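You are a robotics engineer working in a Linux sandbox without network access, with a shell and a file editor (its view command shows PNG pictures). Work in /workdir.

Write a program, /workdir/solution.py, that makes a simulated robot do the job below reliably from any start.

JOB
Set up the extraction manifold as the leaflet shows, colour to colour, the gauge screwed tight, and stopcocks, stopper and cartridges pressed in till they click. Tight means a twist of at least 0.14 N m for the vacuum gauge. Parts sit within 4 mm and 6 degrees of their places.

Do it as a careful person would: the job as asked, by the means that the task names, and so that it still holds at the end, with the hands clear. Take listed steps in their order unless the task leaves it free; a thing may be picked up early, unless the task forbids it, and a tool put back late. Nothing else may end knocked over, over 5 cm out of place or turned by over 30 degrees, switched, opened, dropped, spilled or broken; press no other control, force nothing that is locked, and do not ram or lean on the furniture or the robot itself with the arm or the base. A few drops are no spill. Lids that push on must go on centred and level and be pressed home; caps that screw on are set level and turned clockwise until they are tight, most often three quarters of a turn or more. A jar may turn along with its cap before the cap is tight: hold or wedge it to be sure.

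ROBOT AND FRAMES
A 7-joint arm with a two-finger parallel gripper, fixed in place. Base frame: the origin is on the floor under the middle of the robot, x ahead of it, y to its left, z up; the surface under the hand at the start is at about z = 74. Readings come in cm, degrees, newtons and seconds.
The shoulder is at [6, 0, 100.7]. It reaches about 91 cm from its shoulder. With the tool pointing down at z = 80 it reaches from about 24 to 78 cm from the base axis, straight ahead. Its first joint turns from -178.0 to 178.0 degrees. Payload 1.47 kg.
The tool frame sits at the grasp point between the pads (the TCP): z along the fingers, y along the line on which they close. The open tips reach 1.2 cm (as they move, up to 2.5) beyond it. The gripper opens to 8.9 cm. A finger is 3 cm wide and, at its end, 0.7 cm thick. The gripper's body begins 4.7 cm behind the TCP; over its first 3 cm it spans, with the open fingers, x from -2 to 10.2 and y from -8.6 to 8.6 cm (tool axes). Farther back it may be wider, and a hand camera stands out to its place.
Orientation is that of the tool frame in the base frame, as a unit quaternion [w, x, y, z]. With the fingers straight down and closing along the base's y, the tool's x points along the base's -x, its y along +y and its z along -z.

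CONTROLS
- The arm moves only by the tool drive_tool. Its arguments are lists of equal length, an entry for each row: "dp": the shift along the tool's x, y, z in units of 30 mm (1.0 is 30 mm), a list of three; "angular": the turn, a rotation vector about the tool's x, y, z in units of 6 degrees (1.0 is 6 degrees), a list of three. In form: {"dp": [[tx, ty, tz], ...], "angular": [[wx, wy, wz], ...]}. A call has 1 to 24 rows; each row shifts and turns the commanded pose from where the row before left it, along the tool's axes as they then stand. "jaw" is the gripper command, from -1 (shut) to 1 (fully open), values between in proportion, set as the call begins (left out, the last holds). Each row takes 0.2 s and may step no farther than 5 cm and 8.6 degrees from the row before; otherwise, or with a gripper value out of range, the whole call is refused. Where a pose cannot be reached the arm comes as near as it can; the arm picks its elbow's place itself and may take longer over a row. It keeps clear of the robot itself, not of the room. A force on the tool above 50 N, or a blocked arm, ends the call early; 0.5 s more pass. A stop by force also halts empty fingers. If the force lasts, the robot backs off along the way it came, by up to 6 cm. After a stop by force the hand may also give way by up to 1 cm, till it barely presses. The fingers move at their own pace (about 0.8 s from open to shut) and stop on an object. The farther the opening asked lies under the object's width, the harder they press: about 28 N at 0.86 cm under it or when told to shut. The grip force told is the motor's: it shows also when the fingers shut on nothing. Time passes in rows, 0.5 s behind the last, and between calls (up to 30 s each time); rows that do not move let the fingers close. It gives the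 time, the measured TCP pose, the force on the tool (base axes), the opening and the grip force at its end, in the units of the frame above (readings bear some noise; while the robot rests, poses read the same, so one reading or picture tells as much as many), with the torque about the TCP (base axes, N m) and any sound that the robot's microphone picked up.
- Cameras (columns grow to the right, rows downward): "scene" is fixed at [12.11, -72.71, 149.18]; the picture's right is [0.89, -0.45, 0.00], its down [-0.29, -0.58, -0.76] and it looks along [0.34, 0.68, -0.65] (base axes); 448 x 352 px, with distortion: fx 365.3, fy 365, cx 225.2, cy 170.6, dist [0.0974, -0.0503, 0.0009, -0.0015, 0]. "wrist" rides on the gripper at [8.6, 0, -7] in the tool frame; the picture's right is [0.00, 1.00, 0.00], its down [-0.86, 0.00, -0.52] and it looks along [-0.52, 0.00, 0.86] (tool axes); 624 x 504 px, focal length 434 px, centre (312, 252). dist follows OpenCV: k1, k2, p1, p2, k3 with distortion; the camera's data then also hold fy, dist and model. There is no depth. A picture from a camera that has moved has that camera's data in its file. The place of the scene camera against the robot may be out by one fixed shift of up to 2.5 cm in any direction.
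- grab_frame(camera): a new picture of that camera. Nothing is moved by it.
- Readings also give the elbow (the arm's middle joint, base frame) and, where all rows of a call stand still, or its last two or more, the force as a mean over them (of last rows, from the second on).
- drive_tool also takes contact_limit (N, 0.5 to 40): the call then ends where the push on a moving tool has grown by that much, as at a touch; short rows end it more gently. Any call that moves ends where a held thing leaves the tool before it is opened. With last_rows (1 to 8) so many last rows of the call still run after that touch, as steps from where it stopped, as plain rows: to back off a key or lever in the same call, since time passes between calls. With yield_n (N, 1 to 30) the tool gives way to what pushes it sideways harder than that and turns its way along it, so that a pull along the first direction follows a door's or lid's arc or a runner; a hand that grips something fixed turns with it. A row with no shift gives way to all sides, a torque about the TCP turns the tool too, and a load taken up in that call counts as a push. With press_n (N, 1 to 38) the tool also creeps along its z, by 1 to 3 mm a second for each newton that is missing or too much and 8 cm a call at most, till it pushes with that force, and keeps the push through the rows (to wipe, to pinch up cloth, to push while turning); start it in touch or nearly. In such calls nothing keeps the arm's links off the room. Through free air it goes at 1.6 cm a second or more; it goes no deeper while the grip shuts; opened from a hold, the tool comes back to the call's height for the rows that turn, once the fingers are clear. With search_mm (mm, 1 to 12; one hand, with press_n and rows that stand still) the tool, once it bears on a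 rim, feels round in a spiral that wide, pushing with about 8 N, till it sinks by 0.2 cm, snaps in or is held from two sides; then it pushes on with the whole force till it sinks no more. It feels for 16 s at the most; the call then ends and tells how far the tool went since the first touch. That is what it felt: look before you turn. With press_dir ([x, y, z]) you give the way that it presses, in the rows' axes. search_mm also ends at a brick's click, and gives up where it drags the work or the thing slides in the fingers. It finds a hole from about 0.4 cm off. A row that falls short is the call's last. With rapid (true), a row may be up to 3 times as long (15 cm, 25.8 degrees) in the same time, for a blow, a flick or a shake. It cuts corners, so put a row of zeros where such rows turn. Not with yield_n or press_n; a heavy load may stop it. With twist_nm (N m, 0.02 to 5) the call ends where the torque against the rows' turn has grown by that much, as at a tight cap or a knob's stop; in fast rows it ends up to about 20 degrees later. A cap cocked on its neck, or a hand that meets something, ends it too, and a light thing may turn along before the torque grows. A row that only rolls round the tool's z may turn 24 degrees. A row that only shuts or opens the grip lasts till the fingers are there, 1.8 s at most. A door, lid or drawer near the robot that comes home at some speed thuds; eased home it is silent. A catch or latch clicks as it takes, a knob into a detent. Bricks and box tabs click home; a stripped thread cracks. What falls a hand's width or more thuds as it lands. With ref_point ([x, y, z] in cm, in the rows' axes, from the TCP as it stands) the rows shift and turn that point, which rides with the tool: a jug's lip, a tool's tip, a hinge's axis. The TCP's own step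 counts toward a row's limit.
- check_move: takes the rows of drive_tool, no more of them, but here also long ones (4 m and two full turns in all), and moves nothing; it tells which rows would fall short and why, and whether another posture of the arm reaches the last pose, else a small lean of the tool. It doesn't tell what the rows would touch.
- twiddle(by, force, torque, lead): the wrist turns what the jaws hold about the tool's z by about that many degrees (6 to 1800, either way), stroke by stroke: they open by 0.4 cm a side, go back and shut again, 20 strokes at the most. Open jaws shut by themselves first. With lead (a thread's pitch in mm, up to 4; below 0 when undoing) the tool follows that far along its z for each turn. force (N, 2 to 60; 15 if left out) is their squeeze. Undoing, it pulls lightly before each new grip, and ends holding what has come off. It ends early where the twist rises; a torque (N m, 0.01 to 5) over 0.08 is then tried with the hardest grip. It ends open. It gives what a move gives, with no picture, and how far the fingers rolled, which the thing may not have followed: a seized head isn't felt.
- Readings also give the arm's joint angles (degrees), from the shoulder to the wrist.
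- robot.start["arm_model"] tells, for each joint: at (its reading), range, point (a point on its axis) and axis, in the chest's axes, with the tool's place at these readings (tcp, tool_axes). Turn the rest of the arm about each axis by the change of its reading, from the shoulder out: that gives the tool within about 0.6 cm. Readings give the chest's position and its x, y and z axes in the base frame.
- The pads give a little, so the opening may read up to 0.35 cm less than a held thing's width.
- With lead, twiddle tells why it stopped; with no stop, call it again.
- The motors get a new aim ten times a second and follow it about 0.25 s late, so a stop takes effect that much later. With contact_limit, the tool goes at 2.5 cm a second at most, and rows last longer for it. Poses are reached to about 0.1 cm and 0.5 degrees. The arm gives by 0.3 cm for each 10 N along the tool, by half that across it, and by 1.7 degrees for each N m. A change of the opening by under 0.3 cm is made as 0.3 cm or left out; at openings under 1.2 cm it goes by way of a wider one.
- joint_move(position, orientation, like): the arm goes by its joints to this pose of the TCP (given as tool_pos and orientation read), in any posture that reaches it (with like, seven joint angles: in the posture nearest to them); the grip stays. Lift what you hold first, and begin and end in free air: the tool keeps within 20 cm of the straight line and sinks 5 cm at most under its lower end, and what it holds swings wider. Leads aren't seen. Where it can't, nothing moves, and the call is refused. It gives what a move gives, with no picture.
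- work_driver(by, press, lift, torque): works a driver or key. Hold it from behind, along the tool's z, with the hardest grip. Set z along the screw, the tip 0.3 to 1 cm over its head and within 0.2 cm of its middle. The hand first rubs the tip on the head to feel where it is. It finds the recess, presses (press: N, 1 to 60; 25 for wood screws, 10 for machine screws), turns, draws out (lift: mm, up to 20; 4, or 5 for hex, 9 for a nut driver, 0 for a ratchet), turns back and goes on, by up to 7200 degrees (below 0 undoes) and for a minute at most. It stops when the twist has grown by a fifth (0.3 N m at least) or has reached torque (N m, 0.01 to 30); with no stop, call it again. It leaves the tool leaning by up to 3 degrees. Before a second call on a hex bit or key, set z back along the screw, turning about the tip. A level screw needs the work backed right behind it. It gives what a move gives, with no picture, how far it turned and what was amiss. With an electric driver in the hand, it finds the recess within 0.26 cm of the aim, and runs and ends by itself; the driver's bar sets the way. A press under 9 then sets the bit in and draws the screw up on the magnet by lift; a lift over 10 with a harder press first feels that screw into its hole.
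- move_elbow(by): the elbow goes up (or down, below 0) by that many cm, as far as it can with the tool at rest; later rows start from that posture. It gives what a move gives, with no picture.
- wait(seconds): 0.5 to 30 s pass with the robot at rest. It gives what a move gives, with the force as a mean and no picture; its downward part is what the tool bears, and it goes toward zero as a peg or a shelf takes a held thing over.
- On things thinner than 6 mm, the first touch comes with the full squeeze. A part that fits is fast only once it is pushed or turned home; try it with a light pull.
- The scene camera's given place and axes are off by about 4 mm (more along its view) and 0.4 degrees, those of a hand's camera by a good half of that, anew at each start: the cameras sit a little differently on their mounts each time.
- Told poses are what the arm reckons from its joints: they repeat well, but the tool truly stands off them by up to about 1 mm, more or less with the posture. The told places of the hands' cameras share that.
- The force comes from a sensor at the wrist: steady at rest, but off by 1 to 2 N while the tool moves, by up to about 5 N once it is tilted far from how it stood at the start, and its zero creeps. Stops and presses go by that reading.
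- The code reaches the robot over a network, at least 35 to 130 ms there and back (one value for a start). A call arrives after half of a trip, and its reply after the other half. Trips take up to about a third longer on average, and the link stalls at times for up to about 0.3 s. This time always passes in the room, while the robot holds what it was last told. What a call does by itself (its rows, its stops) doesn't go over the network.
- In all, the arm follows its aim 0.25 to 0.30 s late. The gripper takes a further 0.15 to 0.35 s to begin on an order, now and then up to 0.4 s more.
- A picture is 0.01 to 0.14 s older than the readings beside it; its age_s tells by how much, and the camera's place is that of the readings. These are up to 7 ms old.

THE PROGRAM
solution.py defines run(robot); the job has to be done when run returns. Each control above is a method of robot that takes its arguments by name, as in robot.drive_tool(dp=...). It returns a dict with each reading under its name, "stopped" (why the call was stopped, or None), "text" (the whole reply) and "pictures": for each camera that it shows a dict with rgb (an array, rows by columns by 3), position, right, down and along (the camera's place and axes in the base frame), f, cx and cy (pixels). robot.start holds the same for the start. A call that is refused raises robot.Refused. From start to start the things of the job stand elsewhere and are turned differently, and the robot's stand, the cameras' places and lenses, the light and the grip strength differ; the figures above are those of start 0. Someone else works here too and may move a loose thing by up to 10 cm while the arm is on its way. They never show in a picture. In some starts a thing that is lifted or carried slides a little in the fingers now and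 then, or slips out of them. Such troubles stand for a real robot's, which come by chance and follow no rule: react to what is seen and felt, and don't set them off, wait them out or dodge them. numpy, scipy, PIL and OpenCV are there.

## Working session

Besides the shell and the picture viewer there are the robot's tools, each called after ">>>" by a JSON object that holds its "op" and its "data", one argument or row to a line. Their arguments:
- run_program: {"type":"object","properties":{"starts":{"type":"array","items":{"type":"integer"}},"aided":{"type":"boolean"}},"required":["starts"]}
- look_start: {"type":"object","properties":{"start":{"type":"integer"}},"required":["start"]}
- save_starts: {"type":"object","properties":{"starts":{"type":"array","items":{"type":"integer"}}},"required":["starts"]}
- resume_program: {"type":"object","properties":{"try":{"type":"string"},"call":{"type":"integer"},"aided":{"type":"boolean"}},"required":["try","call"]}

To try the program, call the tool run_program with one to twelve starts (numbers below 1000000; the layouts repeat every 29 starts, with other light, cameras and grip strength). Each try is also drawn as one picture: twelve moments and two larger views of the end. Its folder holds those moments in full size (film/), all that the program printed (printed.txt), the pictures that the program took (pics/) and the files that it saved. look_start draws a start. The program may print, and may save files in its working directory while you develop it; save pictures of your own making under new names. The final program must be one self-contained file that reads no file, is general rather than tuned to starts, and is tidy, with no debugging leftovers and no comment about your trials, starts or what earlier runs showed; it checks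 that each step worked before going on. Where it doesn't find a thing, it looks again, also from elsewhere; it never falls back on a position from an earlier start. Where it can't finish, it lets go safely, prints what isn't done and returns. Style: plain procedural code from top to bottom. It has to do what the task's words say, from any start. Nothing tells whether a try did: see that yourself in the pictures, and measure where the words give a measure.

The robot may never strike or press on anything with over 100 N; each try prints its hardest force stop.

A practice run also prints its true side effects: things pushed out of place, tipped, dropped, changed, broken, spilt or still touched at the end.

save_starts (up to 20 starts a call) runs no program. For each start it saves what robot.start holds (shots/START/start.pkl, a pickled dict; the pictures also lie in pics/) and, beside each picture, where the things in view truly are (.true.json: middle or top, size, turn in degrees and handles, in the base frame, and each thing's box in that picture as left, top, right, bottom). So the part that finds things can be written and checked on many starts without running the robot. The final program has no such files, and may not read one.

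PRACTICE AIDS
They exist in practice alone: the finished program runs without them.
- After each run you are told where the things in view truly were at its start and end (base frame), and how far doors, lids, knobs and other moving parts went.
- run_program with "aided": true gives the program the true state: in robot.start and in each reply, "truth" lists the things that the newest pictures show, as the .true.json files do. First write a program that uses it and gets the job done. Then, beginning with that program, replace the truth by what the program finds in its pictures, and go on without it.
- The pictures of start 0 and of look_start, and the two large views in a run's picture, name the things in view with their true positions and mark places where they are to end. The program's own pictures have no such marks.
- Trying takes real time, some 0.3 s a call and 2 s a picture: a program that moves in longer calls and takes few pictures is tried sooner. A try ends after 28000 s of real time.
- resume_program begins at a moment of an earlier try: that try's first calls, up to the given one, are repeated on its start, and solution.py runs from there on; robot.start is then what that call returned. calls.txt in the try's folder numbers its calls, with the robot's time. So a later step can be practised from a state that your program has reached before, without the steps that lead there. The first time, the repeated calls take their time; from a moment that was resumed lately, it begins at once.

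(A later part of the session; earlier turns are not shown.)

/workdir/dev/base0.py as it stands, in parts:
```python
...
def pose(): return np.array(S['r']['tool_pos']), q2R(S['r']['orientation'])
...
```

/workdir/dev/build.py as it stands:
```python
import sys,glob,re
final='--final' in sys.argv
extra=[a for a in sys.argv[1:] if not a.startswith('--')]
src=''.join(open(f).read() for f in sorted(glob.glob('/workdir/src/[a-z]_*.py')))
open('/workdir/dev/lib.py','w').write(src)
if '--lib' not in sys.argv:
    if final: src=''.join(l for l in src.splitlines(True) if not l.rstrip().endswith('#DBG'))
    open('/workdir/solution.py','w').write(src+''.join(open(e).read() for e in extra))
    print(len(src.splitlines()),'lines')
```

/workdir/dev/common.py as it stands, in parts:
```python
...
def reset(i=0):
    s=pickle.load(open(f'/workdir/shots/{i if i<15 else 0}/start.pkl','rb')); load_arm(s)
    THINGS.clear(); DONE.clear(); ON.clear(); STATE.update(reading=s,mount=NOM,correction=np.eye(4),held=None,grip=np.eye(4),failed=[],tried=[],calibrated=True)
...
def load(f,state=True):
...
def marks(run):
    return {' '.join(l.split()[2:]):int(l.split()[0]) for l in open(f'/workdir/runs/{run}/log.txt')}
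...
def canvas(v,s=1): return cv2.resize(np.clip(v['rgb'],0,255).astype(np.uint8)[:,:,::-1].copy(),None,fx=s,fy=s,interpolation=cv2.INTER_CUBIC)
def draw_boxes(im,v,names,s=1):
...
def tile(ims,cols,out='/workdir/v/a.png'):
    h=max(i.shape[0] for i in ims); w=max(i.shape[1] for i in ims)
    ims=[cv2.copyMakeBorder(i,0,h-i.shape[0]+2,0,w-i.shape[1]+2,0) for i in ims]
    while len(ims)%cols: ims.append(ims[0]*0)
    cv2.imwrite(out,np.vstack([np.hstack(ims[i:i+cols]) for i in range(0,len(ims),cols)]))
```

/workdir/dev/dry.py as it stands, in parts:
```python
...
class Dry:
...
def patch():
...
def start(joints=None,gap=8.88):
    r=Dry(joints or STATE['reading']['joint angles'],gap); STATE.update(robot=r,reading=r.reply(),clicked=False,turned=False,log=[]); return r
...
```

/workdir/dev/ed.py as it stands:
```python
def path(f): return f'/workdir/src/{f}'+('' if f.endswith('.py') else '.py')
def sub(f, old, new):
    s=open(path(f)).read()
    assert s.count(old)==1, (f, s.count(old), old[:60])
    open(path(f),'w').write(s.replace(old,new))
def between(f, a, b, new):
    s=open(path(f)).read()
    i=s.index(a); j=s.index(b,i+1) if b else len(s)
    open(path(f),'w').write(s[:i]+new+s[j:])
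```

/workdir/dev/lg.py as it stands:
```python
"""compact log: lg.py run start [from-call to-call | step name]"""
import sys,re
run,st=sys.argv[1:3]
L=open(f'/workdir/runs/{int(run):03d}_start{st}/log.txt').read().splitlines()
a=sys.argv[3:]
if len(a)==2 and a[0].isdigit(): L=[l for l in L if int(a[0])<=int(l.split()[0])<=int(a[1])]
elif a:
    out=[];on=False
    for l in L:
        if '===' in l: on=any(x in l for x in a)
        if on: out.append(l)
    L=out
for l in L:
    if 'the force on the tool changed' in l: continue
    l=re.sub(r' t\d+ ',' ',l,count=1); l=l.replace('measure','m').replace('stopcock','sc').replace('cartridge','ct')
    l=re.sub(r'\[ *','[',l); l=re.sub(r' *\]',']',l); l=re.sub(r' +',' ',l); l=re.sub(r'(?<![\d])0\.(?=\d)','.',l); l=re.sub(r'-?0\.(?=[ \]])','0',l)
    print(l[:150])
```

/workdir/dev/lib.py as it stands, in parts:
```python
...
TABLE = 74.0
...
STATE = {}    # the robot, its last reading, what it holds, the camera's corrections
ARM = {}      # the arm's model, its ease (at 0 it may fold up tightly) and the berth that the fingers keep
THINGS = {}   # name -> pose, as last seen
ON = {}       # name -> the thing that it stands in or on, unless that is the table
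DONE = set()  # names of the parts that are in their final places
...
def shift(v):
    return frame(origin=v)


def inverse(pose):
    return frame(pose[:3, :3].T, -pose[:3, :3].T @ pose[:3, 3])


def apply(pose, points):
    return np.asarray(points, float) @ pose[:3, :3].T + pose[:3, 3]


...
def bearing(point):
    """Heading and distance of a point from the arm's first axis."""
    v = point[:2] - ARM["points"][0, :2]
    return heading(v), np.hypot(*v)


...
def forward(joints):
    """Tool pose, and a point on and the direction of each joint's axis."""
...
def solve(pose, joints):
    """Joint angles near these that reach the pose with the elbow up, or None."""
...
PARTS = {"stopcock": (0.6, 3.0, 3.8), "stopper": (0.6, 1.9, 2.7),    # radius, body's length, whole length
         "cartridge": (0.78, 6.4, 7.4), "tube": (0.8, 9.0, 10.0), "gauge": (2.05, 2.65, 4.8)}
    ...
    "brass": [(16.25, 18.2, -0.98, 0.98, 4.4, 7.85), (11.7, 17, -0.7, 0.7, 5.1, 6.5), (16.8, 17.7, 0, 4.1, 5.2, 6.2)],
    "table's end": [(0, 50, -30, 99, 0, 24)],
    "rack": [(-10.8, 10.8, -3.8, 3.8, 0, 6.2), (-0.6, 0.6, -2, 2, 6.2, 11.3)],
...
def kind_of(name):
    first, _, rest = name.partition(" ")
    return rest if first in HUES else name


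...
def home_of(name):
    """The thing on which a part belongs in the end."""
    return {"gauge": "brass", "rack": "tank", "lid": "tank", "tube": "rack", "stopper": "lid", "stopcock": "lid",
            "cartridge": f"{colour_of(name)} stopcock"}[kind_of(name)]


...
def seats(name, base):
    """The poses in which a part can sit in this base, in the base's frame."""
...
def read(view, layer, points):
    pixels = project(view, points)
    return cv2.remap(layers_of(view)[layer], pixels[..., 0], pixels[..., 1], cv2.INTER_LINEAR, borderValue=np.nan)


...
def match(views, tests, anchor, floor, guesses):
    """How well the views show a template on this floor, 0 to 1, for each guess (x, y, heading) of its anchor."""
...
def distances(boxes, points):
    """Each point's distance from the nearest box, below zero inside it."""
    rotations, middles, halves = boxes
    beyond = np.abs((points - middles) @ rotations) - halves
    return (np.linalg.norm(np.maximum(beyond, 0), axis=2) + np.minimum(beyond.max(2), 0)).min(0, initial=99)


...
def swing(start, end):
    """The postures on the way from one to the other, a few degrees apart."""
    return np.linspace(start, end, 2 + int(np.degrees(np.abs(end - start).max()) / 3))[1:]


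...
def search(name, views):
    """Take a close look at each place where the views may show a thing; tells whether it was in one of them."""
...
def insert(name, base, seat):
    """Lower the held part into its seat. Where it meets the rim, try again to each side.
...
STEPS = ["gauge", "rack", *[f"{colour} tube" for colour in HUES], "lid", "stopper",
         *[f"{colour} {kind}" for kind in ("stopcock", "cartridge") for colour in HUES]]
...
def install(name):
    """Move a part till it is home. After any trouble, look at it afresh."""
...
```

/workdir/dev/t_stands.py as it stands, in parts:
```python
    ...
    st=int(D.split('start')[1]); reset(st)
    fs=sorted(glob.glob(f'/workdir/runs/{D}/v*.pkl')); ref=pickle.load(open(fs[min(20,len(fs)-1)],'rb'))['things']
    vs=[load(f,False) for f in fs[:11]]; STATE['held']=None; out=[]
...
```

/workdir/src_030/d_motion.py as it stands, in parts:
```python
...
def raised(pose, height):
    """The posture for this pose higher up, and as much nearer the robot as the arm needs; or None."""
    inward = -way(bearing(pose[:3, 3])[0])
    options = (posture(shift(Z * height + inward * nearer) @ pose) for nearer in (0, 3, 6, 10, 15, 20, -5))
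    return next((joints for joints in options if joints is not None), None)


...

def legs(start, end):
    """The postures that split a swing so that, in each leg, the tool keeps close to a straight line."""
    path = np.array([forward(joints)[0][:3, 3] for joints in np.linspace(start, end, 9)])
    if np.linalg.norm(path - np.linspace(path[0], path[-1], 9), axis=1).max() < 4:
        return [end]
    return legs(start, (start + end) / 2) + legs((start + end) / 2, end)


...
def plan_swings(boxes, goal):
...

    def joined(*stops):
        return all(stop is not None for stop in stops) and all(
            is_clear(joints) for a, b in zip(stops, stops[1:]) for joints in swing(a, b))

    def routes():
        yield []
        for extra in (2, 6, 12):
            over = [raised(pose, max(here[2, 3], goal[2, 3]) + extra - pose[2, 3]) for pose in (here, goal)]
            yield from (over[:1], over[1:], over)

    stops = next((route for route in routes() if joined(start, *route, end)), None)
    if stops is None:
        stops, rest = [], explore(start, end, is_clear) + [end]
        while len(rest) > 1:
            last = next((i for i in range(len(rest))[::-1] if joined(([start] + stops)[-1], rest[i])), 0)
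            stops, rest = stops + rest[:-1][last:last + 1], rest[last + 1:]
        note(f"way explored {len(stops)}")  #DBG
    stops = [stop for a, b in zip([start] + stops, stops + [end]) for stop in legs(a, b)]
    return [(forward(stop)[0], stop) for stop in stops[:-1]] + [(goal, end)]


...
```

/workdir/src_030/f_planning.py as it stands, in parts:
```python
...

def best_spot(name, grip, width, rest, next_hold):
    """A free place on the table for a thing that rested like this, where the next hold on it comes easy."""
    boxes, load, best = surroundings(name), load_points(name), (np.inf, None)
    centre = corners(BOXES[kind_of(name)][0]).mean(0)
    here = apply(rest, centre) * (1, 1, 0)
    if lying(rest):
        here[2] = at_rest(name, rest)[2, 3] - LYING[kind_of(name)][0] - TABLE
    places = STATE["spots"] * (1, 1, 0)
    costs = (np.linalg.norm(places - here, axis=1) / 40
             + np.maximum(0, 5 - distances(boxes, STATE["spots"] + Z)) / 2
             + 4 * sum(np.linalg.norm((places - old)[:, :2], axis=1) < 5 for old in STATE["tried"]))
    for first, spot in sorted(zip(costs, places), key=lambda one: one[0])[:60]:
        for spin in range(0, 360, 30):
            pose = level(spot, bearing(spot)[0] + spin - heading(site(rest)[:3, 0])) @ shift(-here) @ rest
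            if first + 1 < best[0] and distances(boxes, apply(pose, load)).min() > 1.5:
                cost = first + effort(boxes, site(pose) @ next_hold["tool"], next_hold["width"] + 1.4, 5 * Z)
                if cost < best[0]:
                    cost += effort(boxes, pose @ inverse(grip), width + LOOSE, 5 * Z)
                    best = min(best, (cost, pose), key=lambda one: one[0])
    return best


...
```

```bash
cd /workdir/dev; cat > t_slide.py <<'E'
import re,glob,collections,numpy as np
cnt=collections.Counter(); 
for d in sorted(glob.glob('/workdir/runs/02[45678]_*')+glob.glob('/workdir/runs/030*')):
    try: L=open(d+'/log.txt').read().splitlines()
    except: continue
    held=None; out=[]
    for i,l in enumerate(L):
        m=re.match(r'\d+ t\d+ plan (.*) -> (.*) cost.*pitch (-?\d+)',l)
        if m: name,base,pitch=m[1],m[2],m[3]; held=None
        if ' gap ' in l and 'for' in l: held=name; first=True; cnt[name.split()[-1],base.split()[-1],'tilt' if abs(int(pitch))>44 else 'vert']+=1
        if 'slipped' in l: cnt[name.split()[-1],base.split()[-1],'tilt' if abs(int(pitch))>44 else 'vert','SLIP']+=1; out.append(f'{l.split()[1]} SLIP {name}->{base}')
        m=re.match(r'\d+ (t\d+) measure (.*?) ([\d.]+) d\[(.*?)\] r\[(.*?)\]',l)
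        if m and m[2]==held and first:
            first=False; dd=np.array(m[4].split(),float); rr=np.array(m[5].split(),float)
            if np.abs(dd).max()>(0.25 if base!='None' else 0.8) and float(m[3])>.3: out.append(f'{m[1]} {held}->{base} {dd.tolist()} {rr.tolist()}')
    if out: print(d[-12:],' | '.join(out).replace('stopcock','sc').replace('cartridge','ct'))
for k in sorted(cnt): print(k,cnt[k])
E
python t_slide.py | cut -c1-420
```

```text
/024_start11 t305 rack->tank [0.04, -0.06, 0.42] [0.3, 0.1, -0.2] | t1921 SLIP red ct->None
/024_start13 t250 rack->tank [-0.07, -0.01, 0.29] [0.2, -0.6, -0.1]
/024_start30 t737 SLIP lid->tank | t1111 SLIP yellow sc->None
/024_start31 t258 rack->tank [0.09, 0.01, 0.49] [0.1, 0.8, -0.1] | t766 red sc->sc stand [-0.01, 0.03, -0.26] [-3.4, 1.4, -0.1] | t1321 blue sc->sc stand [-0.01, 0.02, -0.48] [-1.0, 0.4, 0.0] | t1672 SLIP yellow ct->None
/024_start32 t1931 blue ct->None [0.21, -0.9, 0.01] [4.2, -0.0, 14.8]
/024_start35 t799 SLIP red sc->None
/024_start38 t1363 SLIP blue sc->lid | t1489 SLIP purple sc->None | t2150 green ct->green sc [-0.01, 0.01, -0.67] [0.0, 0.0, 0.0]
/024_start39 t790 red sc->sc stand [-0.0, -0.01, -0.44] [-5.0, 0.3, 0.1]
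/024_start41 t1873 green ct->None [0.2, 1.22, -0.01] [-3.7, -0.0, -16.3]
/025_start16 t1486 SLIP purple sc->sc stand | t2190 SLIP purple ct->None
/025_start18 t825 red sc->sc stand [-0.0, -0.02, -0.29] [-2.5, 0.2, 0.0]
/025_start20 t941 red sc->sc stand [0.91, -0.44, 0.0] [-47.2, -2.4, 6.7]
/026_start19 t1639 SLIP blue sc->lid
/026_start20 t885 red sc->sc stand [-0.02, 0.0, -0.52] [-5.1, 1.0, -0.0]
/027_start19 t1808 SLIP red ct->None | t1976 SLIP yellow ct->yellow sc | t1988 yellow ct->yellow sc [0.39, -0.48, -0.02] [0.4, 0.0, 7.7]
/027_start22 t760 stopper->lid [0.01, -0.02, -0.26] [1.5, 0.1, -0.0] | t829 red sc->sc stand [0.01, 0.05, -0.28] [-7.9, -0.1, 0.0]
/027_start23 t1378 SLIP blue sc->None | t1565 SLIP purple sc->None
/027_start24 t1791 SLIP yellow ct->None
028_start118 t740 SLIP red sc->sc stand
028_start119 t1911 blue ct->None [0.02, -1.09, -0.04] [10.3, -0.0, 14.8]
028_start120 t725 stopper->None [1.93, 0.3, -0.02] [-0.0, -0.4, 179.4]
028_start123 t132 gauge->brass [0.05, 0.03, -0.85] [-0.5, -0.0, 0.2] | t1324 SLIP blue sc->lid
028_start124 t2020 purple ct->None [0.02, 1.45, -0.05] [-11.5, -0.0, -15.2]
028_start125 t131 gauge->brass [0.03, -0.0, -0.78] [-0.3, 0.2, -0.8] | t1534 SLIP red ct->None | t1762 SLIP green ct->None
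028_start126 t266 rack->tank [-0.03, -0.01, 0.67] [-0.4, -0.5, 0.3] | t673 lid->tank [-0.03, -0.08, 0.33] [0.3, 0.3, 0.1] | t735 SLIP stopper->None
028_start127 t1403 blue sc->sc stand [-0.03, 0.0, -0.61] [2.9, 1.3, 0.0]
030_start128 t1537 SLIP purple sc->lid | t1846 green ct->None [0.15, 0.87, -0.01] [-2.5, -0.0, -14.2]
030_start129 t662 lid->tank [-0.06, 0.01, 0.53] [-0.0, -0.5, 0.2] | t880 red sc->sc stand [-0.02, 0.05, -0.67] [4.2, 0.6, -0.0] | t1314 SLIP blue sc->None | t2047 blue ct->blue sc [-0.01, 0.0, 0.26] [-2.0, 1.0, -0.0]
030_start130 t736 stopper->None [1.99, -0.08, -0.0] [0.0, 7.6, -165.8] | t1199 SLIP yellow sc->sc stand | t2406 purple ct->None [0.21, -0.85, -0.05] [12.5, -0.0, 14.6]
030_start131 t846 red sc->sc stand [-0.01, 0.0, -0.3] [-1.4, 0.5, 0.1]
030_start132 t692 lid->tank [-0.03, -0.01, 0.53] [0.2, -0.3, -0.0]
030_start134 t828 red sc->sc stand [0.03, 0.01, -0.26] [-5.8, -0.3, 0.0] | t1552 red ct->None [0.17, 0.99, -0.03] [-2.5, -0.0, -15.5]
030_start136 t893 red sc->sc stand [0.01, 0.09, -0.36] [-9.8, 0.8, -0.1] | t1815 SLIP blue sc->lid | t2454 blue ct->blue sc [-0.1, 0.01, 0.26] [-0.1, -0.8, 0.0]
030_start137 t631 lid->tank [-0.29, 0.05, 0.42] [-0.2, 0.1, -0.0] | t1335 SLIP blue sc->sc stand | t1550 purple sc->sc stand [0.02, 0.04, 0.27] [-0.4, -0.6, -0.1] | t1684 red ct->red sc [0.31, -0.37, 0.0] [9.4, -0.0, 4.3]
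030_start138 t820 red sc->sc stand [-0.02, -0.01, -0.4] [-5.0, 1.4, -0.0] | t954 SLIP yellow sc->sc stand | t961 yellow sc->sc stand [2.35, -0.1, -0.01] [-1.6, -13.9, 175.0]
030_start139 t919 SLIP yellow sc->None | t2031 SLIP purple ct->None
('cartridge', 'None', 'tilt') 2
('cartridge', 'None', 'vert') 165
('cartridge', 'None', 'vert', 'SLIP') 8
('cartridge', 'stopcock', 'tilt') 232
('cartridge', 'stopcock', 'tilt', 'SLIP') 1
('cartridge', 'stopcock', 'vert') 4
('gauge', 'None', 'vert') 4
('gauge', 'brass', 'vert') 49
('gauge', 'stand', 'tilt') 5
('gauge', 'stand', 'vert') 4
('lid', 'None', 'vert') 7
('lid', 'tank', 'tilt') 5
('lid', 'tank', 'vert') 45
('lid', 'tank', 'vert', 'SLIP') 1
('rack', 'tank', 'vert') 49
('stopcock', 'None', 'tilt') 3
('stopcock', 'None', 'tilt', 'SLIP') 1
('stopcock', 'None', 'vert') 252
('stopcock', 'None', 'vert', 'SLIP') 6
('stopcock', 'lid', 'vert') 267
('stopcock', 'lid', 'vert', 'SLIP') 5
('stopcock', 'stand', 'tilt') 245
('stopcock', 'stand', 'tilt', 'SLIP') 5
('stopcock', 'stand', 'vert') 1
('stopper', 'None', 'vert') 46
('stopper', 'None', 'vert', 'SLIP') 1
('stopper', 'lid', 'tilt') 48
('tube', 'rack', 'vert') 247
```

```bash
cd /workdir/dev; f(){ echo "--- $1 $2"; python lg.py 031 $1 $2 $3 | grep -v deviates | grep -E "TROUBLE|plan|search|FORCED|GAVE|gap|hop|seated|m ${4}.* \.[4-9]" | cut -c1-135 | awk '{k=$0; sub(/^[0-9]+ /,"",k); if(k!=p) print; p=k}' | head -${5:-22}; }; f 118 1498 1700 "purple ct" 12; f 120 1225 1420 "yellow ct" 12; f 121 438 713 "stopper" 12; f 121 738 930 "red sc" 12; f 122 1137 1522 "green sc" 16; f 123 489 724 stopper 12; f 123 1137 1369 "green sc" 12
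```

```text
--- 118 1498
1498 FORCED DROP purple ct
1501 TROUBLE purple ct: the purple ct slipped out of the fingers
1516 searching purple ct
1523 m purple ct .02 d[.14 .8 0] r[-.2 0 -12.3] at [18.07 46.16 75.05]
1582 TROUBLE purple ct: the purple ct is not to be found
1618 searching purple ct
1691 TROUBLE purple ct: the purple ct is not to be found
1691 GAVE UP purple ct the purple ct could not be put in its place
--- 120 1225
1225 FORCED DROP yellow ct
1228 TROUBLE yellow ct: the yellow ct slipped out of the fingers
1242 searching yellow ct
1248 m yellow ct .49 d[-.61 -.44 0] r[0 0 0] at [53.92 -5.19 81.4]
1248 plan yellow ct -> yellow sc cost 10.9 ease 1 berth .15 hold 9.4 w1.6 pitch -45 head -0 seat [0 0 6.6] 90
1260 searching yellow ct
1336 TROUBLE yellow ct: the yellow ct is not to be found
1343 searching yellow ct
1420 TROUBLE yellow ct: the yellow ct is not to be found
1420 GAVE UP yellow ct the yellow ct could not be put in its place
--- 121 438
438 TROUBLE stopper: the stopper slipped out of the fingers
442 m stopper .44 d[-.21 .29 0] r[-1.2 0 5.8] at [57.4 9.9 88.54]
445 searching stopper
452 m stopper .50 d[.23 -.06 0] r[0 0 0] at [33.74 45.47 80.63]
452 m stopper .49 d[-.23 .05 0] r[0 0 0] at [34.38 39.4 80.63]
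452 m stopper .41 d[.04 .04 0] r[0 0 0] at [35.18 36.3 80.63]
452 plan stopper -> lid cost 1.6 ease 1 berth .15 hold .4 w1.2 pitch 0 head 60 seat [8.5 0 6.9] 45
456 m stopper .23 d[.23 .67 -.01] r[0 0 0] at [33.97 46.14 80.62]
460 m stopper .43 d[.22 .05 0] r[0 0 0] at [34.26 42.79 80.63]
460 m stopper .41 d[.12 .05 0] r[0 0 0] at [34.71 39.7 80.62]
461 TROUBLE stopper: the stopper was not where it had been
465 m stopper .55 d[.61 -.72 -.02] r[0 0 0] at [34.87 42.07 80.61]
--- 121 738
738 TROUBLE red sc: the red sc slipped out of the fingers
745 searching red sc
787 m red sc .80 d[.22 -.08 -.01] r[-13.5 0 .2] at [76.82 49.27 74.59]
787 m red sc .81 d[-.08 -.38 -.01] r[-13.5 -1.2 10.3] at [76.82 49.27 74.59]
787 TROUBLE red sc: there is no way to take the red sc
795 m red sc .78 d[.21 -.07 -.01] r[-12.9 0 .3] at [76.83 49.27 74.59]
795 m red sc .77 d[.01 -.01 -.01] r[.6 0 -.1] at [76.83 49.27 74.59]
795 TROUBLE red sc: there is no way to take the red sc
803 m red sc .78 d[.23 -.08 -.02] r[-13.6 -.1 .7] at [76.81 49.27 74.58]
803 m red sc .78 d[-.01 .02 -.02] r[-.4 0 .1] at [76.81 49.27 74.58]
803 TROUBLE red sc: there is no way to take the red sc
849 m red sc .82 d[.25 -.24 -.01] r[-13.8 -.3 3.] at [76.83 49.27 74.59]
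--- 122 1137
1137 gap 1.23 for 1.2
1137 FORCED DROP green sc
1140 TROUBLE green sc: the green sc slipped out of the fingers
1157 searching green sc
1203 m green sc .31 d[-.36 .68 0] r[-144.2 18.8 -8.3] at [48.48 21.77 76.22]
1203 m green sc .42 d[.28 -.15 0] r[0 0 -168.7] at [47.68 23.25 79.42]
1203 plan green sc -> lid cost 1.1 ease 1 berth .15 hold .1 w1.2 pitch 0 head 180 seat [-2.5 0 8.] -90
1207 m green sc .33 d[.13 .02 0] r[0 0 .4] at [47.81 23.28 79.42]
1211 m green sc .16 d[-.42 .46 0] r[-52.7 9.4 -14.2] at [46.3 24.92 76.22]
1211 searching green sc
1296 m green sc .22 d[-.34 .64 0] r[9.3 .3 -14.9] at [48.45 21.79 76.22]
1296 TROUBLE green sc: the green sc is not to be found
1336 m green sc .25 d[3.25 .41 0] r[-10.1 107.5 -137.4] at [48.9 22.26 76.2]
1342 searching green sc
1388 m green sc .28 d[-.33 -.08 0] r[136.7 2.2 .9] at [45.95 24.52 76.22]
1424 m green sc .28 d[-.37 0 0] r[-86.4 .6 -.5] at [48.91 22.23 76.21]
--- 123 489
489 FORCED DROP stopper
492 TROUBLE stopper: the stopper slipped out of the fingers
537 m stopper .19 d[-.23 -.08 0] r[0 0 .4] at [22.18 -24.66 74.6]
557 m stopper .20 d[.25 .79 0] r[-3.6 -.4 -22.] at [52.6 21.97 88.68]
560 m stopper .21 d[2. -.09 0] r[0 .7 -179.8] at [38.71 50.82 78.68]
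560 m stopper .47 d[-.24 -.03 0] r[0 0 0] at [39.46 50.6 80.78]
560 plan stopper -> lid cost 1.7 ease 1 berth .15 hold .4 w1.2 pitch 0 head 60 seat [8.5 0 6.9] 30
568 m stopper .43 d[.23 0 0] r[0 0 0] at [38.68 53.26 80.78]
568 m stopper .48 d[-.22 -.04 0] r[0 0 0] at [40.96 47.54 80.79]
569 TROUBLE stopper: the stopper was not where it had been
577 m stopper .41 d[-.03 -.07 0] r[0 0 0] at [38.58 52.96 80.78]
577 m stopper .45 d[.23 .02 0] r[0 0 0] at [40.2 50.19 80.78]
--- 123 1137
1137 FORCED DROP green sc
1140 TROUBLE green sc: the green sc slipped out of the fingers
1148 searching green sc
1189 m green sc .79 d[.26 -.04 0] r[-18.2 .2 -2.4] at [52.16 -1.41 74.6]
1189 m green sc .80 d[.03 -.7 0] r[-18.2 -3.1 21.9] at [52.16 -1.41 74.6]
1189 plan green sc -> None cost 27.2 ease 0 berth -.25 hold 10.2 w2.1 pitch 55 head -180 seat [62.2 27.7 74.6] -65
1195 m green sc .68 d[-.09 -.02 -.01] r[3.5 0 .7] at [52.08 -1.37 74.59]
1197 TROUBLE green sc: the fingers met something beside the green sc
1245 m green sc .79 d[.23 .15 0] r[-18.9 .4 -4.7] at [52.15 -1.42 74.6]
1245 m green sc .79 d[-.2 -.53 0] r[-18.9 -.3 3.5] at [52.14 -1.41 74.6]
1245 plan green sc -> None cost 32.3 ease 0 berth -.25 hold 15.3 w2.1 pitch 55 head -180 seat [62.2 27.7 74.6] -65
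1251 m green sc .70 d[-.11 -.01 -.01] r[3.9 0 .6] at [52.06 -1.34 74.59]
```

```bash
cd /workdir/dev; cat > t_multi.py <<'E'
"""t_multi.py scale cols run:start:call ...   whole pictures (nearest saved look at or after the call)"""
from common import *
s,cols=float(sys.argv[1]),int(sys.argv[2]); ims=[]
for a in sys.argv[3:]:
    run,st,c=map(int,a.split(':')); reset(st)
    f=[g for g in sorted(glob.glob(f'/workdir/runs/{run:03d}_start{st}/v*.pkl')) if int(g[-8:-4])>=c][0]
    v=load(f); im=(255*(canvas(v,s)/255.)**.8).astype(np.uint8)
    draw_boxes(im,v,[n for n in THINGS if n!="table's end" and n not in ('leaflet','brass')] if os.environ.get('B') else [],s)
    cv2.putText(im,f'{st}:{f[-8:-4]}',(3,12),0,.45,(0,0,255),1); ims.append(im)
tile(ims,cols)
E
python t_multi.py 0.7 3 31:118:1505 31:120:1232 31:122:1203 31:123:496 31:123:1189 31:121:442
```

```text
(no output)
```

View /workdir/v/a.png

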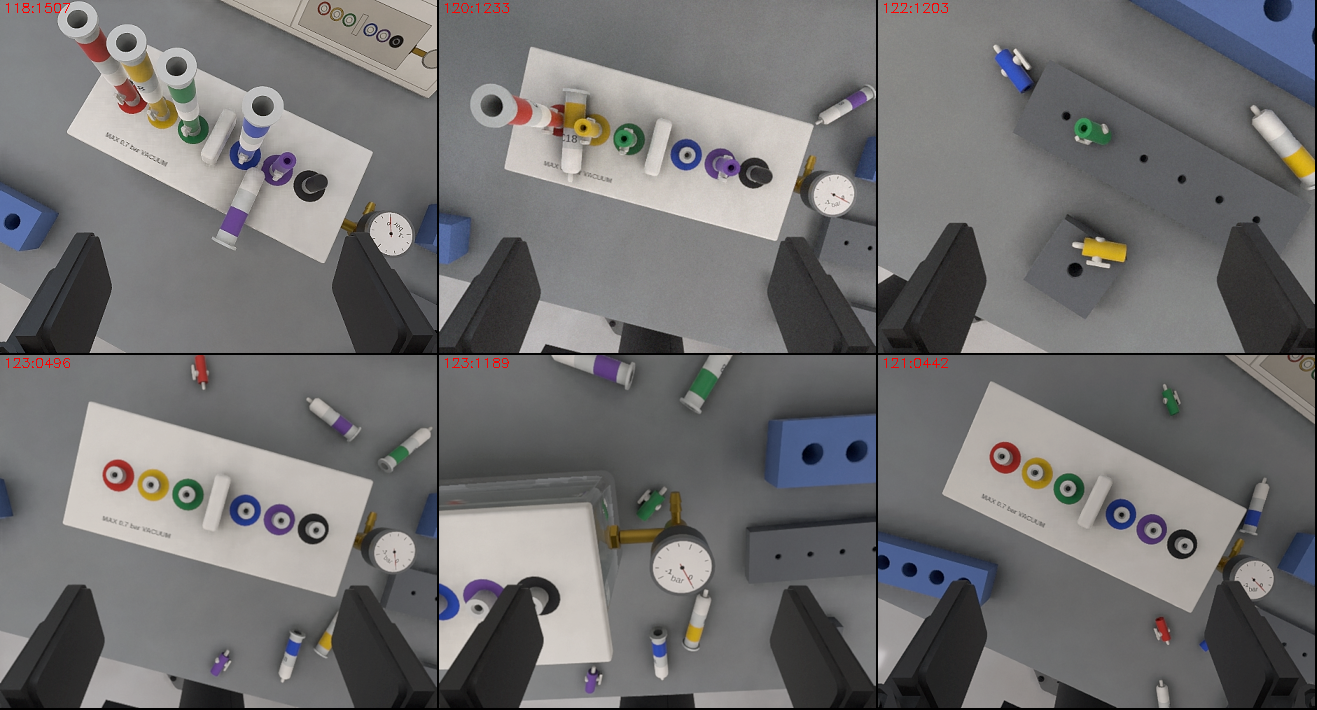

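```bash
cd /workdir/dev; cat > t_carry.py <<'E'
"""replay planned carries offline: height of the held part along the way"""
import re,glob,collections,numpy as np
rows=collections.defaultdict(list)
for d in sorted(glob.glob('/workdir/runs/030*')):
    L=open(d+'/log.txt').read().splitlines()
    C={int(l.split()[0]):(float(l.split()[1]),l.split()[3]) for l in open(d+'/calls.txt') if l[0].isdigit()}
    key=None
    for i,l in enumerate(L):
        m=re.match(r'\d+ t\d+ plan (.*) -> (.*) cost.*seat \[(.*?)\]',l)
        if m:
            k=(m[1].split()[-1],m[2].split()[-1]); seat=np.array(m[3].split(),float)
        if ' gap ' in l and 'for' in l:
            key=k; t0=int(l.split()[1][1:]); c0=int(l.split()[0]); ex=0
            at=np.array(re.search(r'at \[(.*?)\]',[x for x in L[:i] if ' measure ' in x][-1])[1].split(),float)
            continue
        if key and 'explored' in l: ex=1
        if key and ('seated' in l or key[1]=='None' and ' measure ' in l):
            c1=int(l.split()[0]); rows[key].append((int(l.split()[1][1:])-t0,sum(C[c][1]=='joint_move' for c in range(c0,c1)),ex,np.linalg.norm((at-seat)[:2])*(key[1]=='None'))); key=None
for k,v in rows.items(): print(k,len(v),'secs, swings, explored, dist',np.mean(v,0).round(2),'dist pct',np.percentile(np.array(v)[:,3],[25,50,75,95]).round())
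E
python t_carry.py; python - <<'E'
import json,glob
import numpy as np
# table's near edge: see scene picture
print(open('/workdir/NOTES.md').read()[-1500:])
E
```

```text
('gauge', 'brass') 12 secs, swings, explored, dist [113.42   1.67   0.     0.  ] dist pct [0. 0. 0. 0.]
('rack', 'tank') 12 secs, swings, explored, dist [37.75  3.92  0.    0.  ] dist pct [0. 0. 0. 0.]
('tube', 'rack') 60 secs, swings, explored, dist [35.55  2.25  0.    0.  ] dist pct [0. 0. 0. 0.]
('lid', 'tank') 12 secs, swings, explored, dist [32.75  4.67  0.    0.  ] dist pct [0. 0. 0. 0.]
('stopper', 'None') 11 secs, swings, explored, dist [19.64  2.73  0.   35.41] dist pct [27. 38. 42. 59.]
('stopper', 'lid') 12 secs, swings, explored, dist [37.67  3.    0.    0.  ] dist pct [0. 0. 0. 0.]
('stopcock', 'None') 60 secs, swings, explored, dist [20.25  2.68  0.13 29.67] dist pct [20. 29. 40. 55.]
('stopcock', 'stand') 60 secs, swings, explored, dist [31.27  2.73  0.33  0.  ] dist pct [0. 0. 0. 0.]
('stopcock', 'lid') 79 secs, swings, explored, dist [35.92  3.24  0.    0.  ] dist pct [0. 0. 0. 0.]
('cartridge', 'None') 40 secs, swings, explored, dist [20.75  2.55  0.2  26.33] dist pct [14. 29. 37. 46.]
('cartridge', 'stopcock') 60 secs, swings, explored, dist [5.155e+01 2.350e+00 2.000e-02 0.000e+00] dist pct [0. 0. 0. 0.]
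('lid', 'None') 3 secs, swings, explored, dist [19.33  2.67  0.   19.89] dist pct [19. 22. 22. 22.]
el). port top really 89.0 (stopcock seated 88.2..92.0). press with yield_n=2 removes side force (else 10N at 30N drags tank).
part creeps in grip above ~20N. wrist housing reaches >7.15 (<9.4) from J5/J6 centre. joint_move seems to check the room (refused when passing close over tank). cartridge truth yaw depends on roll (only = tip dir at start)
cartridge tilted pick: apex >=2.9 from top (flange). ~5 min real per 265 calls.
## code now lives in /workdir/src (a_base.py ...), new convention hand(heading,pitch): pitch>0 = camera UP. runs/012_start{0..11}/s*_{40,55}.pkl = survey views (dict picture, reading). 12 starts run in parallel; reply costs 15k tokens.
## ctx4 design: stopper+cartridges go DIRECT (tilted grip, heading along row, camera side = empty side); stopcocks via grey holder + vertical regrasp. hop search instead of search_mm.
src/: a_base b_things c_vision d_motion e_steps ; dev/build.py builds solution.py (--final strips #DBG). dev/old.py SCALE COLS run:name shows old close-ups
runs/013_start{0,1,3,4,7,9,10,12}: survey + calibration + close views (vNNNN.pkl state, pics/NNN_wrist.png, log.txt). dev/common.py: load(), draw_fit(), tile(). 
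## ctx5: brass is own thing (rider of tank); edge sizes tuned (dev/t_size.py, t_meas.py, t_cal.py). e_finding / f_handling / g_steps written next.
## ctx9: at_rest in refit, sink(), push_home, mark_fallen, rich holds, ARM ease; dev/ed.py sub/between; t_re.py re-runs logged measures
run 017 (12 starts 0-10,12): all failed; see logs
```

```bash
cd /workdir/dev; cat > t_drop.py <<'E'
import re,glob,pickle,sys,numpy as np
out=[]
for d in sorted(sum([glob.glob(f'/workdir/runs/{p}*') for p in sys.argv[1:]],[])):
    L=open(d+'/log.txt').read().splitlines(); V=sorted(glob.glob(d+'/v*.pkl'))
    for i,l in enumerate(L):
        m=re.match(r'(\d+) t\d+ TROUBLE (.*): the (.*) slipped',l)
        if not m: continue
        c=int(m[1]); name=m[3]
        f=[g for g in V if int(g[-8:-4])>c]
        if not f: continue
        p0=pickle.load(open(f[0],'rb'))['things'][name][:3,3]
        z=re.search(r'at \[.*, (.*)\]',L[i-1]); z=float(z[1]) if z else np.nan
        ph=[re.search(r'-> (.*) cost',x)[1].split()[-1] for x in L[:i] if ' plan ' in x][-1]
        p1=None;c1=None
        for j in range(i+1,len(L)):
            if 'GAVE' in L[j] or '===' in L[j]: break
            if ' gap ' in L[j]:
                p1=np.array(re.search(r'at \[(.*?)\]',[x for x in L[:j] if 'measure '+name in x][-1])[1].split(),float); c1=int(L[j].split()[0])-c; break
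        out.append((name.split()[-1],ph,z,np.nan if p1 is None else np.linalg.norm((p1-p0)[:2]),c1,d[-12:],c))
import itertools
for k,g in itertools.groupby(sorted(out,key=lambda o:o[:2]),lambda o:o[:2]):
    print(k,' '.join((f'z{o[2]:.0f}:' if o[2]==o[2] else '')+f'{o[3]:.0f}'+(f'({o[4]})' if (o[4] or 0)>40 else '') for o in g))
E
python t_drop.py 024 025 026 027 028 029 030; echo; python t_drop.py 031; cat t_dry.py
```

```text
('cartridge', 'None') 4 8 1 1 9
('cartridge', 'stopcock') 5 6 13 1 nan 17 7 nan 23
('stopcock', 'None') 6 4 6 4 22 22 7 3 1 nan 3 2 nan
('stopcock', 'lid') 5 8(55) z102:nan 0 4 5 z99:nan 0 4 6 0 4 nan z98:nan nan 4
('stopcock', 'stand') 4 15 3 3 4 6 5 5 4 0 0 0 7 5 4 2(51) 0 7 0 4 z89:nan
('stopper', 'None') 0 0 9 2
('stopper', 'lid') nan 5(183) z99:nan 20 nan
"""whole job without pictures on surveyed layouts: t_dry.py starts"""
from dry import *
from t_plan import stock
import io,contextlib
for i in map(int,sys.argv[1:]):
    stock(i); 
    if i==int(sys.argv[1]): patch()
    r=start(); out=[]; t0=time.time()
    for n in STEPS:
        STATE['log']=[]; r.high=0; t=time.time(); r.warn=[]
        with contextlib.redirect_stdout(io.StringIO()):
            try: install(n)
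            except RuntimeError: STATE['log'].append('TROUBLE x: GAVE UP'); STATE['held']=None; ON[n]=home_of(n); THINGS[n]=THINGS[ON[n]]@seats(n,ON[n])[0]; DONE.add(n)
        o=[]
        for l in STATE['log']:
            if l.startswith('plan'): b=l.split('-> ')[1].split(' cost')[0]; o.append(('T' if b=='None' else 'S' if 'stand' in b else 'H')+l.split('cost ')[1].split('.')[0]+'!'*('ease 1' not in l)+'!'*('berth -' in l))
            if l.startswith('way'): o.append('w'+l[-1])
            if l.startswith('TROUBLE'): o.append('<'+l.split(': ')[1][:28]+'>')
        out.append(''.join(w[0] for w in n.split())+':'+','.join(o)+(f'^{r.high:.0f}' if r.high>108 else '')+(f'({time.time()-t:.0f}s)' if time.time()-t>12 else '')+(str(r.warn[:1]) if r.warn else ''))
    print(i,f'{time.time()-t0:.0f}s robot {r.t:.0f}s',' '.join(out),flush=True)Traceback (most recent call last):
  File "/workdir/dev/t_drop.py", line 4, in <module>
    L=open(d+'/log.txt').read().splitlines(); V=sorted(glob.glob(d+'/v*.pkl'))
      ~~~~^^^^^^^^^^^^^^
FileNotFoundError: [Errno 2] No such file or directory: '/workdir/runs/025_start19/log.txt'
```

```bash
cd /workdir/dev; cat dry.py; sed -n 1,25p t_plan.py; ls
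```

```text
"""kinematic stand-in for the robot: exercises planning and motion without pictures"""
from common import *
class Refused(Exception): pass
class Dry:
    Refused=Refused
    def __init__(s,joints,gap=8.88):
        s.q=np.radians(joints); s.pose=forward(s.q)[0]; s.gap=gap; s.t=0; s.width=1.2; s.warn=[]; s.high=0; s.carry=0
    def reply(s,**k):
        return dict({'t':s.t,'tool_pos':s.pose[:3,3].tolist(),'orientation':quaternion(s.pose),'joint angles':np.degrees(s.q).tolist(),'finger_gap':s.gap,'stopped':None,'ft_force':[0,0,0]},**k)
    def wait(s,seconds): s.t+=seconds; return s.reply()
    def track(s,pose):
        q=s.q
        for i in range(30):
            tool,points,axes=forward(q)
            e=np.r_[(pose[:3,3]-tool[:3,3])/30,cv2.Rodrigues(pose[:3,:3]@tool[:3,:3].T)[0].ravel()]
            if np.linalg.norm(e)<1e-3: break
            J=np.vstack([np.cross(axes,tool[:3,3]-points).T/30,axes.T]); st=J.T@np.linalg.solve(J@J.T+1e-4*np.eye(6),e)
            q=np.clip(q+st*min(1,.3/np.abs(st).max()),ARM['limits'][:,0],ARM['limits'][:,1])
        else: s.warn.append(f'unreach{pose[:3,3].round()}')
        s.q,s.pose=q,pose
    def drive_tool(s,dp,angular,jaw=None,**k):
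        if jaw is not None: s.gap=s.width if jaw==-1 and s.width else (jaw+1)/2*8.88
        p=s.pose
        for d,a in zip(dp,angular):
            assert np.linalg.norm(d)*3<5 and np.linalg.norm(a)*6<8.6
            p=p@frame(cv2.Rodrigues(np.radians(np.array(a,float)*6))[0],np.array(d)*3); s.track(p); s.t+=.2
        s.t+=.5
        if STATE['held']: s.high=max(s.high,p[2,3])
        return s.reply()
    def joint_move(s,position,orientation,like):
        q=np.radians(like); s.t+=1+np.degrees(np.abs(q-s.q).max())/45
        if STATE['held']: s.high=max(s.high,max(forward(j)[0][2,3] for j in swing(s.q,q)))
        s.q=q; STATE['reading']=dict(STATE['reading'],tool_pos=position,orientation=orientation); s.pose=tool_pose(); return s.reply()
    def twiddle(s,**k): return s.reply(**{'fingers rolled':900,'stopped':'rose to the torque'})
def patch():
    lib.note=lambda t: STATE.setdefault('log',[]).append(t)
    lib.look=lambda: dict(tool=tool_pose()); lib.measure=lambda *a,**k: True; lib.notice=lambda *a:None; lib.sightings=lambda *a,**k:[]
    lib.handle_score=lambda *a:100; lib.read=lambda *a:np.ones(1)
    def lower(goal,mouth=0): glide(goal); return True
    lib.lower=lower
    def press(force,*a,**k): STATE['clicked']|=force>10
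    lib.press=press
    g=lib.grasp
    def grasp(name,hold): STATE['robot'].width=hold['width']; return g(name,hold)
    lib.grasp=grasp
def start(joints=None,gap=8.88):
    r=Dry(joints or STATE['reading']['joint angles'],gap); STATE.update(robot=r,reading=r.reply(),clicked=False,turned=False,log=[]); return r
os.chdir('/tmp')
from common import *
# dry run of the planner on surveyed layouts
def stock(i):
    reset(i); THINGS.update(pickle.load(open(f'/tmp/things{i}.pkl','rb')))
    THINGS['brass']=THINGS['tank']; ON['brass']='tank'
    sv=lib.survey; lib.survey=lambda o:[]; take_stock(); lib.survey=sv
    for c,x in zip(('green','red','purple','blue','yellow'),HOLES['tube stand'][0]): THINGS[f'{c} tube']=THINGS['tube stand']@shift((x,0,10.5)); ON[f'{c} tube']='tube stand'
if __name__=='__main__':
  for i in map(int,sys.argv[1:]):
    stock(i); out=[]; t0=time.time()
    for n in STEPS:
        o=[]
        for k in range(4):
            t=time.time()
            try: hold,base,seat=plan(n)
            except RuntimeError as e: o.append('FAIL'); base=home_of(n); seat=seats(n,base)[0]
            else: o.append(f"{'T' if base is None else 'H' if base==home_of(n) else 'S'}{STATE['log'][-1].split('cost ')[1].split()[0]}"+(f'({time.time()-t:.0f}s)' if time.time()-t>4 else ''))
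            ON.pop(n,None); THINGS[n]=seat if base is None else THINGS[base]@seat
            if base: ON[n]=base
            if base==home_of(n): DONE.add(n); break
        out.append(''.join(w[0] for w in n.split())+':'+','.join(o))
    print(i,f'{time.time()-t0:.0f}s',len(STATE['spots']),' '.join(out),flush=True)
base0.py
build.py
cal1.py
common.py
d0.npy
dry.py
e27.py
ed.py
exp0.py
geo.py
held.py
kin0.py
lg.py
lib.py
m1.py
m2.py
m3.py
mont.py
old.py
resume.py
stress.py
sv.py
t_brass.py
t_cal.py
t_cand.py
t_carry.py
t_cr.py
t_cr2.py
t_crop.py
t_crop2.py
t_drop.py
t_dry.py
t_find.py
t_held.py
t_held2.py
t_held3.py
t_held4.py
t_held5.py
t_held6.py
t_ins.py
t_lid.py
t_map.py
t_meas.py
t_moved.py
t_moved2.py
t_multi.py
t_off.py
t_pics.py
t_plan.py
t_re.py
t_rim.py
t_rim2.py
t_sc1.py
t_see.py
t_show.py
t_side.py
t_size.py
t_slide.py
t_spin.py
t_spin2.py
t_spin3.py
t_stands.py
t_two.py
t_upto.py
t_w2.py
t_way.py
t_x.py
truth.py
```

```bash
cd /workdir/dev; cat > t_low.py <<'E'
"""dry run of the small parts from the state of real runs; heights of the carries. t_low.py tag run:start ..."""
from dry import *
import io,contextlib
patch()
REC=[]
def rec(poses,dt):
    if STATE['held']:
        for p in poses:
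            m=apply(p@STATE['grip'],-Z*PARTS[kind_of(STATE['held'])][1]/2)
            REC.append((m[2]-TABLE,apply(inverse(THINGS['tank']),m)[1],dt/len(poses),bearing(m)[1]))
jm,dt_=Dry.joint_move,Dry.drive_tool
def joint_move(s,position,orientation,like):
    q=np.radians(like); rec([forward(j)[0] for j in swing(s.q,q)],1+np.degrees(np.abs(q-s.q).max())/45); return jm(s,position,orientation,like)
def drive_tool(s,dp,angular,**k):
    a=s.pose; r=dt_(s,dp,angular,**k); rec([a,s.pose],.5+.2*len(dp)); return r
Dry.joint_move,Dry.drive_tool=joint_move,drive_tool
c=lib.carry; OUT=[]
def carry(name,hold,base,seat):
    REC.clear(); t=time.time(); here=THINGS[name][:3,3]; c(name,hold,base,seat); R=np.array(REC)
    pl=[l for l in STATE['log'] if l.startswith('plan')][-1]
    OUT.append(dict(start=A,name=name,ph=kind_of(name)+'>'+(kind_of(base).split()[-1] if base else 'T'),hi=R[:,0].max(),R=R,cost=float(pl.split('cost ')[1].split()[0]),hard='ease 1' not in pl,dist=np.linalg.norm((THINGS[name][:3,3]-here)[:2]),cpu=time.time()-t))
lib.carry=carry
for A in sys.argv[2:]:
    run,st=map(int,A.split(':')); D=f'{run:03d}_start{st}'; reset(st); c0=marks(D)['=== stopper']
    load([f for f in sorted(glob.glob(f'/workdir/runs/{D}/v*.pkl')) if int(f[-8:-4])>c0][0]); STATE['failed']=[]; ARM.update(ease=.8)
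    r=start(); t0=time.time(); tr=[]
    for n in STEPS[8:]:
        with contextlib.redirect_stdout(io.StringIO()) as o:
            try: install(n)
            except RuntimeError: tr.append('GAVE UP '+n); STATE['held']=None; ON[n]=home_of(n); THINGS[n]=THINGS[ON[n]]@seats(n,ON[n])[0]; DONE.add(n)
        tr+=o.getvalue().splitlines()[:2]
    print(A,f'{time.time()-t0:.0f}s robot {r.t:.0f}s',tr,r.warn[:1],flush=True)
    pickle.dump(OUT,open(f'/tmp/low_{sys.argv[1]}.pkl','wb'))
E
cat > t_low2.py <<'E'
import pickle,sys,glob,numpy as np
for tag in sys.argv[1:]:
    O=sum([pickle.load(open(f,'rb')) for f in glob.glob(f'/tmp/low_{tag}?.pkl')],[]); n=len({o['start'] for o in O}); print(tag,n,'starts')
    for ph in sorted({o['ph'] for o in O}):
        S=[o for o in O if o['ph']==ph]; R=np.vstack([o['R'] for o in S])
        t=lambda m: R[m,2].sum()/n
        print(f"{ph:19s} n{len(S)/n:.1f} cost {np.mean([o['cost'] for o in S]):.1f} hard {sum(o['hard'] for o in S)} dist {np.mean([o['dist'] for o in S]):.0f} hi50/90/max {np.percentile([o['hi'] for o in S],[50,90,100]).round()} secs {t(R[:,0]>-9):.0f} >8: {t(R[:,0]>8):.1f} >14: {t(R[:,0]>14):.1f} >22: {t(R[:,0]>22):.1f} edge(<-12)&>8: {t((R[:,0]>8)&(R[:,1]<-12)):.1f} off(<-22): {t(R[:,1]<-22):.1f}")
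E
cat > low.sh <<'E'
python t_low.py ${1}a 30:128 30:130 30:132 30:134 30:136 30:138 > /tmp/la.txt 2>&1 &
sleep 2; python t_low.py ${1}b 30:129 30:131 30:133 30:135 30:137 30:139 > /tmp/lb.txt 2>&1; wait; cat /tmp/la.txt /tmp/lb.txt | cut -c1-250; python t_low2.py $1
E
export OMP_NUM_THREADS=1 OPENBLAS_NUM_THREADS=1; time bash low.sh old
```

```text
30:128 94s robot 636s [] ['unreach[ 39.  44. 105.]']
30:130 100s robot 714s [] []
30:132 82s robot 690s [] []
30:134 97s robot 660s [] []
30:136 87s robot 655s [] []
30:138 68s robot 584s [] []
30:129 85s robot 662s [] []
30:131 74s robot 627s [] []
30:133 66s robot 621s [] []
30:135 94s robot 627s [] []
30:137 113s robot 676s [] []
30:139 78s robot 666s [] ['unreach[ 48.  32. 105.]']
old 12 starts
cartridge>T         n3.3 cost 15.8 hard 0 dist 27 hi50/90/max [14. 32. 42.] secs 31 >8: 14.7 >14: 7.5 >22: 3.3 edge(<-12)&>8: 2.3 off(<-22): 0.2
cartridge>stopcock  n5.0 cost 3.7 hard 2 dist 35 hi50/90/max [31. 37. 44.] secs 60 >8: 48.4 >14: 44.0 >22: 36.4 edge(<-12)&>8: 1.6 off(<-22): 0.0
stopcock>T          n4.8 cost 16.4 hard 0 dist 28 hi50/90/max [13. 24. 37.] secs 44 >8: 19.3 >14: 10.0 >22: 2.3 edge(<-12)&>8: 1.4 off(<-22): 0.0
stopcock>lid        n5.0 cost 2.0 hard 0 dist 39 hi50/90/max [25. 25. 25.] secs 52 >8: 41.5 >14: 38.6 >22: 16.3 edge(<-12)&>8: 0.0 off(<-22): 0.0
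stopcock>stand      n5.0 cost 7.2 hard 0 dist 39 hi50/90/max [18. 25. 28.] secs 62 >8: 36.9 >14: 19.3 >22: 4.6 edge(<-12)&>8: 2.0 off(<-22): 0.0
stopper>T           n0.9 cost 15.6 hard 0 dist 35 hi50/90/max [18. 22. 23.] secs 8 >8: 3.7 >14: 2.1 >22: 0.2 edge(<-12)&>8: 0.7 off(<-22): 0.2
stopper>lid         n1.0 cost 3.0 hard 0 dist 32 hi50/90/max [25. 25. 29.] secs 11 >8: 8.9 >14: 8.3 >22: 3.5 edge(<-12)&>8: 0.2 off(<-22): 0.0
real	8m49.116s
user	17m8.312s
sys	0m0.326s
```

```bash
cd /workdir; cat dev/ed.py; python - <<'E'
import sys; sys.path.insert(0,'dev')
from ed import *
f='src/d_motion.py'
sub(f,'''def legs(start, end):''','''def arc(start, end, lift):
    """Postures on the way from one to the other that keep the tool this much over an even slope."""
    count = 3 + int(np.degrees(np.abs(end - start).max()) / 50)
    heights = np.linspace(forward(start)[0][2, 3], forward(end)[0][2, 3], count) + lift
    return [solve(shift(Z * (height - forward(joints)[0][2, 3])) @ forward(joints)[0], joints)
            for joints, height in zip(np.linspace(start, end, count), heights)][1:-1]


def legs(start, end):''')
between(f,'''    def joined(*stops):''','''    if stops is None:
        stops, rest''','''    def path(*stops):
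        return [joints for a, b in zip(stops, stops[1:]) for joints in swing(a, b)]

    def joined(*stops):
        return all(map(is_clear, path(*stops)))

    def drop(route):
        heights = [forward(joints)[0][2, 3] for joints in path(start, *route, end)]
        return max(heights) + np.mean(heights) + len(route)

    routes = [[]]
    for extra in (2, 6, 12):
        over = [raised(pose, max(here[2, 3], goal[2, 3]) + extra - pose[2, 3]) for pose in (here, goal)]
        routes += [over[:1], over[1:], over]
    routes += [arc(start, end, lift) for lift in (0, 2, 4, 7, 10, 14)]
    routes = [route for route in routes if all(stop is not None for stop in route)]
    if STATE["held"]:    # a load is carried as low as may be
        routes.sort(key=drop)
    stops = next((route for route in routes if joined(start, *route, end)), None)
''')
f='src/f_planning.py'
sub(f,'''def best_spot(name''','''def haul(boxes, start, ends):
    """What it costs to carry a load from a place to each of others: by how far and how high it has to go."""
    ways = np.linspace(start * (1, 1, 0) + Z * TABLE, ends, 10).reshape(-1, 3)
    blocked = [(distances(boxes, ways + Z * height) < 2.5) | (distances(boxes, ways + Z * (height + 9)) < 10)
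               for height in (6, 10, 14, 18)]
    return np.linalg.norm((ends - start)[:, :2], axis=1) / 25 + np.reshape(blocked, (4, 10, -1)).any(1).sum(0)


def best_spot(name''')
sub(f,'''    costs = (np.linalg.norm(places - here, axis=1) / 40
             + np.maximum''','''    stops = [here] + [THINGS["stopcock stand"][:3, 3]] * (kind_of(name) == "stopcock")
    costs = (sum(haul(boxes, stop, STATE["spots"]) for stop in stops)
             + np.maximum''')
E
sed -n '/^def plan_swings/,/^def travel/p' src/d_motion.py
```

```text
def path(f): return f'/workdir/src/{f}'+('' if f.endswith('.py') else '.py')
def sub(f, old, new):
    s=open(path(f)).read()
    assert s.count(old)==1, (f, s.count(old), old[:60])
    open(path(f),'w').write(s.replace(old,new))
def between(f, a, b, new):
    s=open(path(f)).read()
    i=s.index(a); j=s.index(b,i+1) if b else len(s)
    open(path(f),'w').write(s[:i]+new+s[j:])
def plan_swings(boxes, goal):
    """Poses and postures that lead clear of everything from the present one to the goal."""
    here, start, end = tool_pose(), joint_angles(), posture(goal)
    ends = [(start, room_at(boxes, here, start)), (end, room_at(boxes, goal, end))]

    def is_clear(joints):
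        offs = [np.degrees(np.abs(joints - one).max()) for one, _ in ends]
        needed = min(OPEN - 1, *[room - 0.4 + off / 30 for off, (_, room) in zip(offs, ends)])
        return room_at(boxes, forward(joints)[0], joints) > needed and mast_room(joints) > -3

    def joined(*stops):
        return all(stop is not None for stop in stops) and all(
            is_clear(joints) for a, b in zip(stops, stops[1:]) for joints in swing(a, b))

    def routes():
        yield []
        for extra in (2, 6, 12):
            over = [raised(pose, max(here[2, 3], goal[2, 3]) + extra - pose[2, 3]) for pose in (here, goal)]
            yield from (over[:1], over[1:], over)

    stops = next((route for route in routes() if joined(start, *route, end)), None)
    if stops is None:
        stops, rest = [], explore(start, end, is_clear) + [end]
        while len(rest) > 1:
            last = next((i for i in range(len(rest))[::-1] if joined(([start] + stops)[-1], rest[i])), 0)
            stops, rest = stops + rest[:-1][last:last + 1], rest[last + 1:]
        note(f"way explored {len(stops)}")  #DBG
    stops = [stop for a, b in zip([start] + stops, stops + [end]) for stop in legs(a, b)]
    return [(forward(stop)[0], stop) for stop in stops[:-1]] + [(goal, end)]


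def travel(goal):Traceback (most recent call last):
  File "<stdin>", line 4, in <module>
  File "/workdir/dev/ed.py", line 3, in sub
    s=open(path(f)).read()
      ~~~~^^^^^^^^^
FileNotFoundError: [Errno 2] No such file or directory: '/workdir/src/src/d_motion.py'
```

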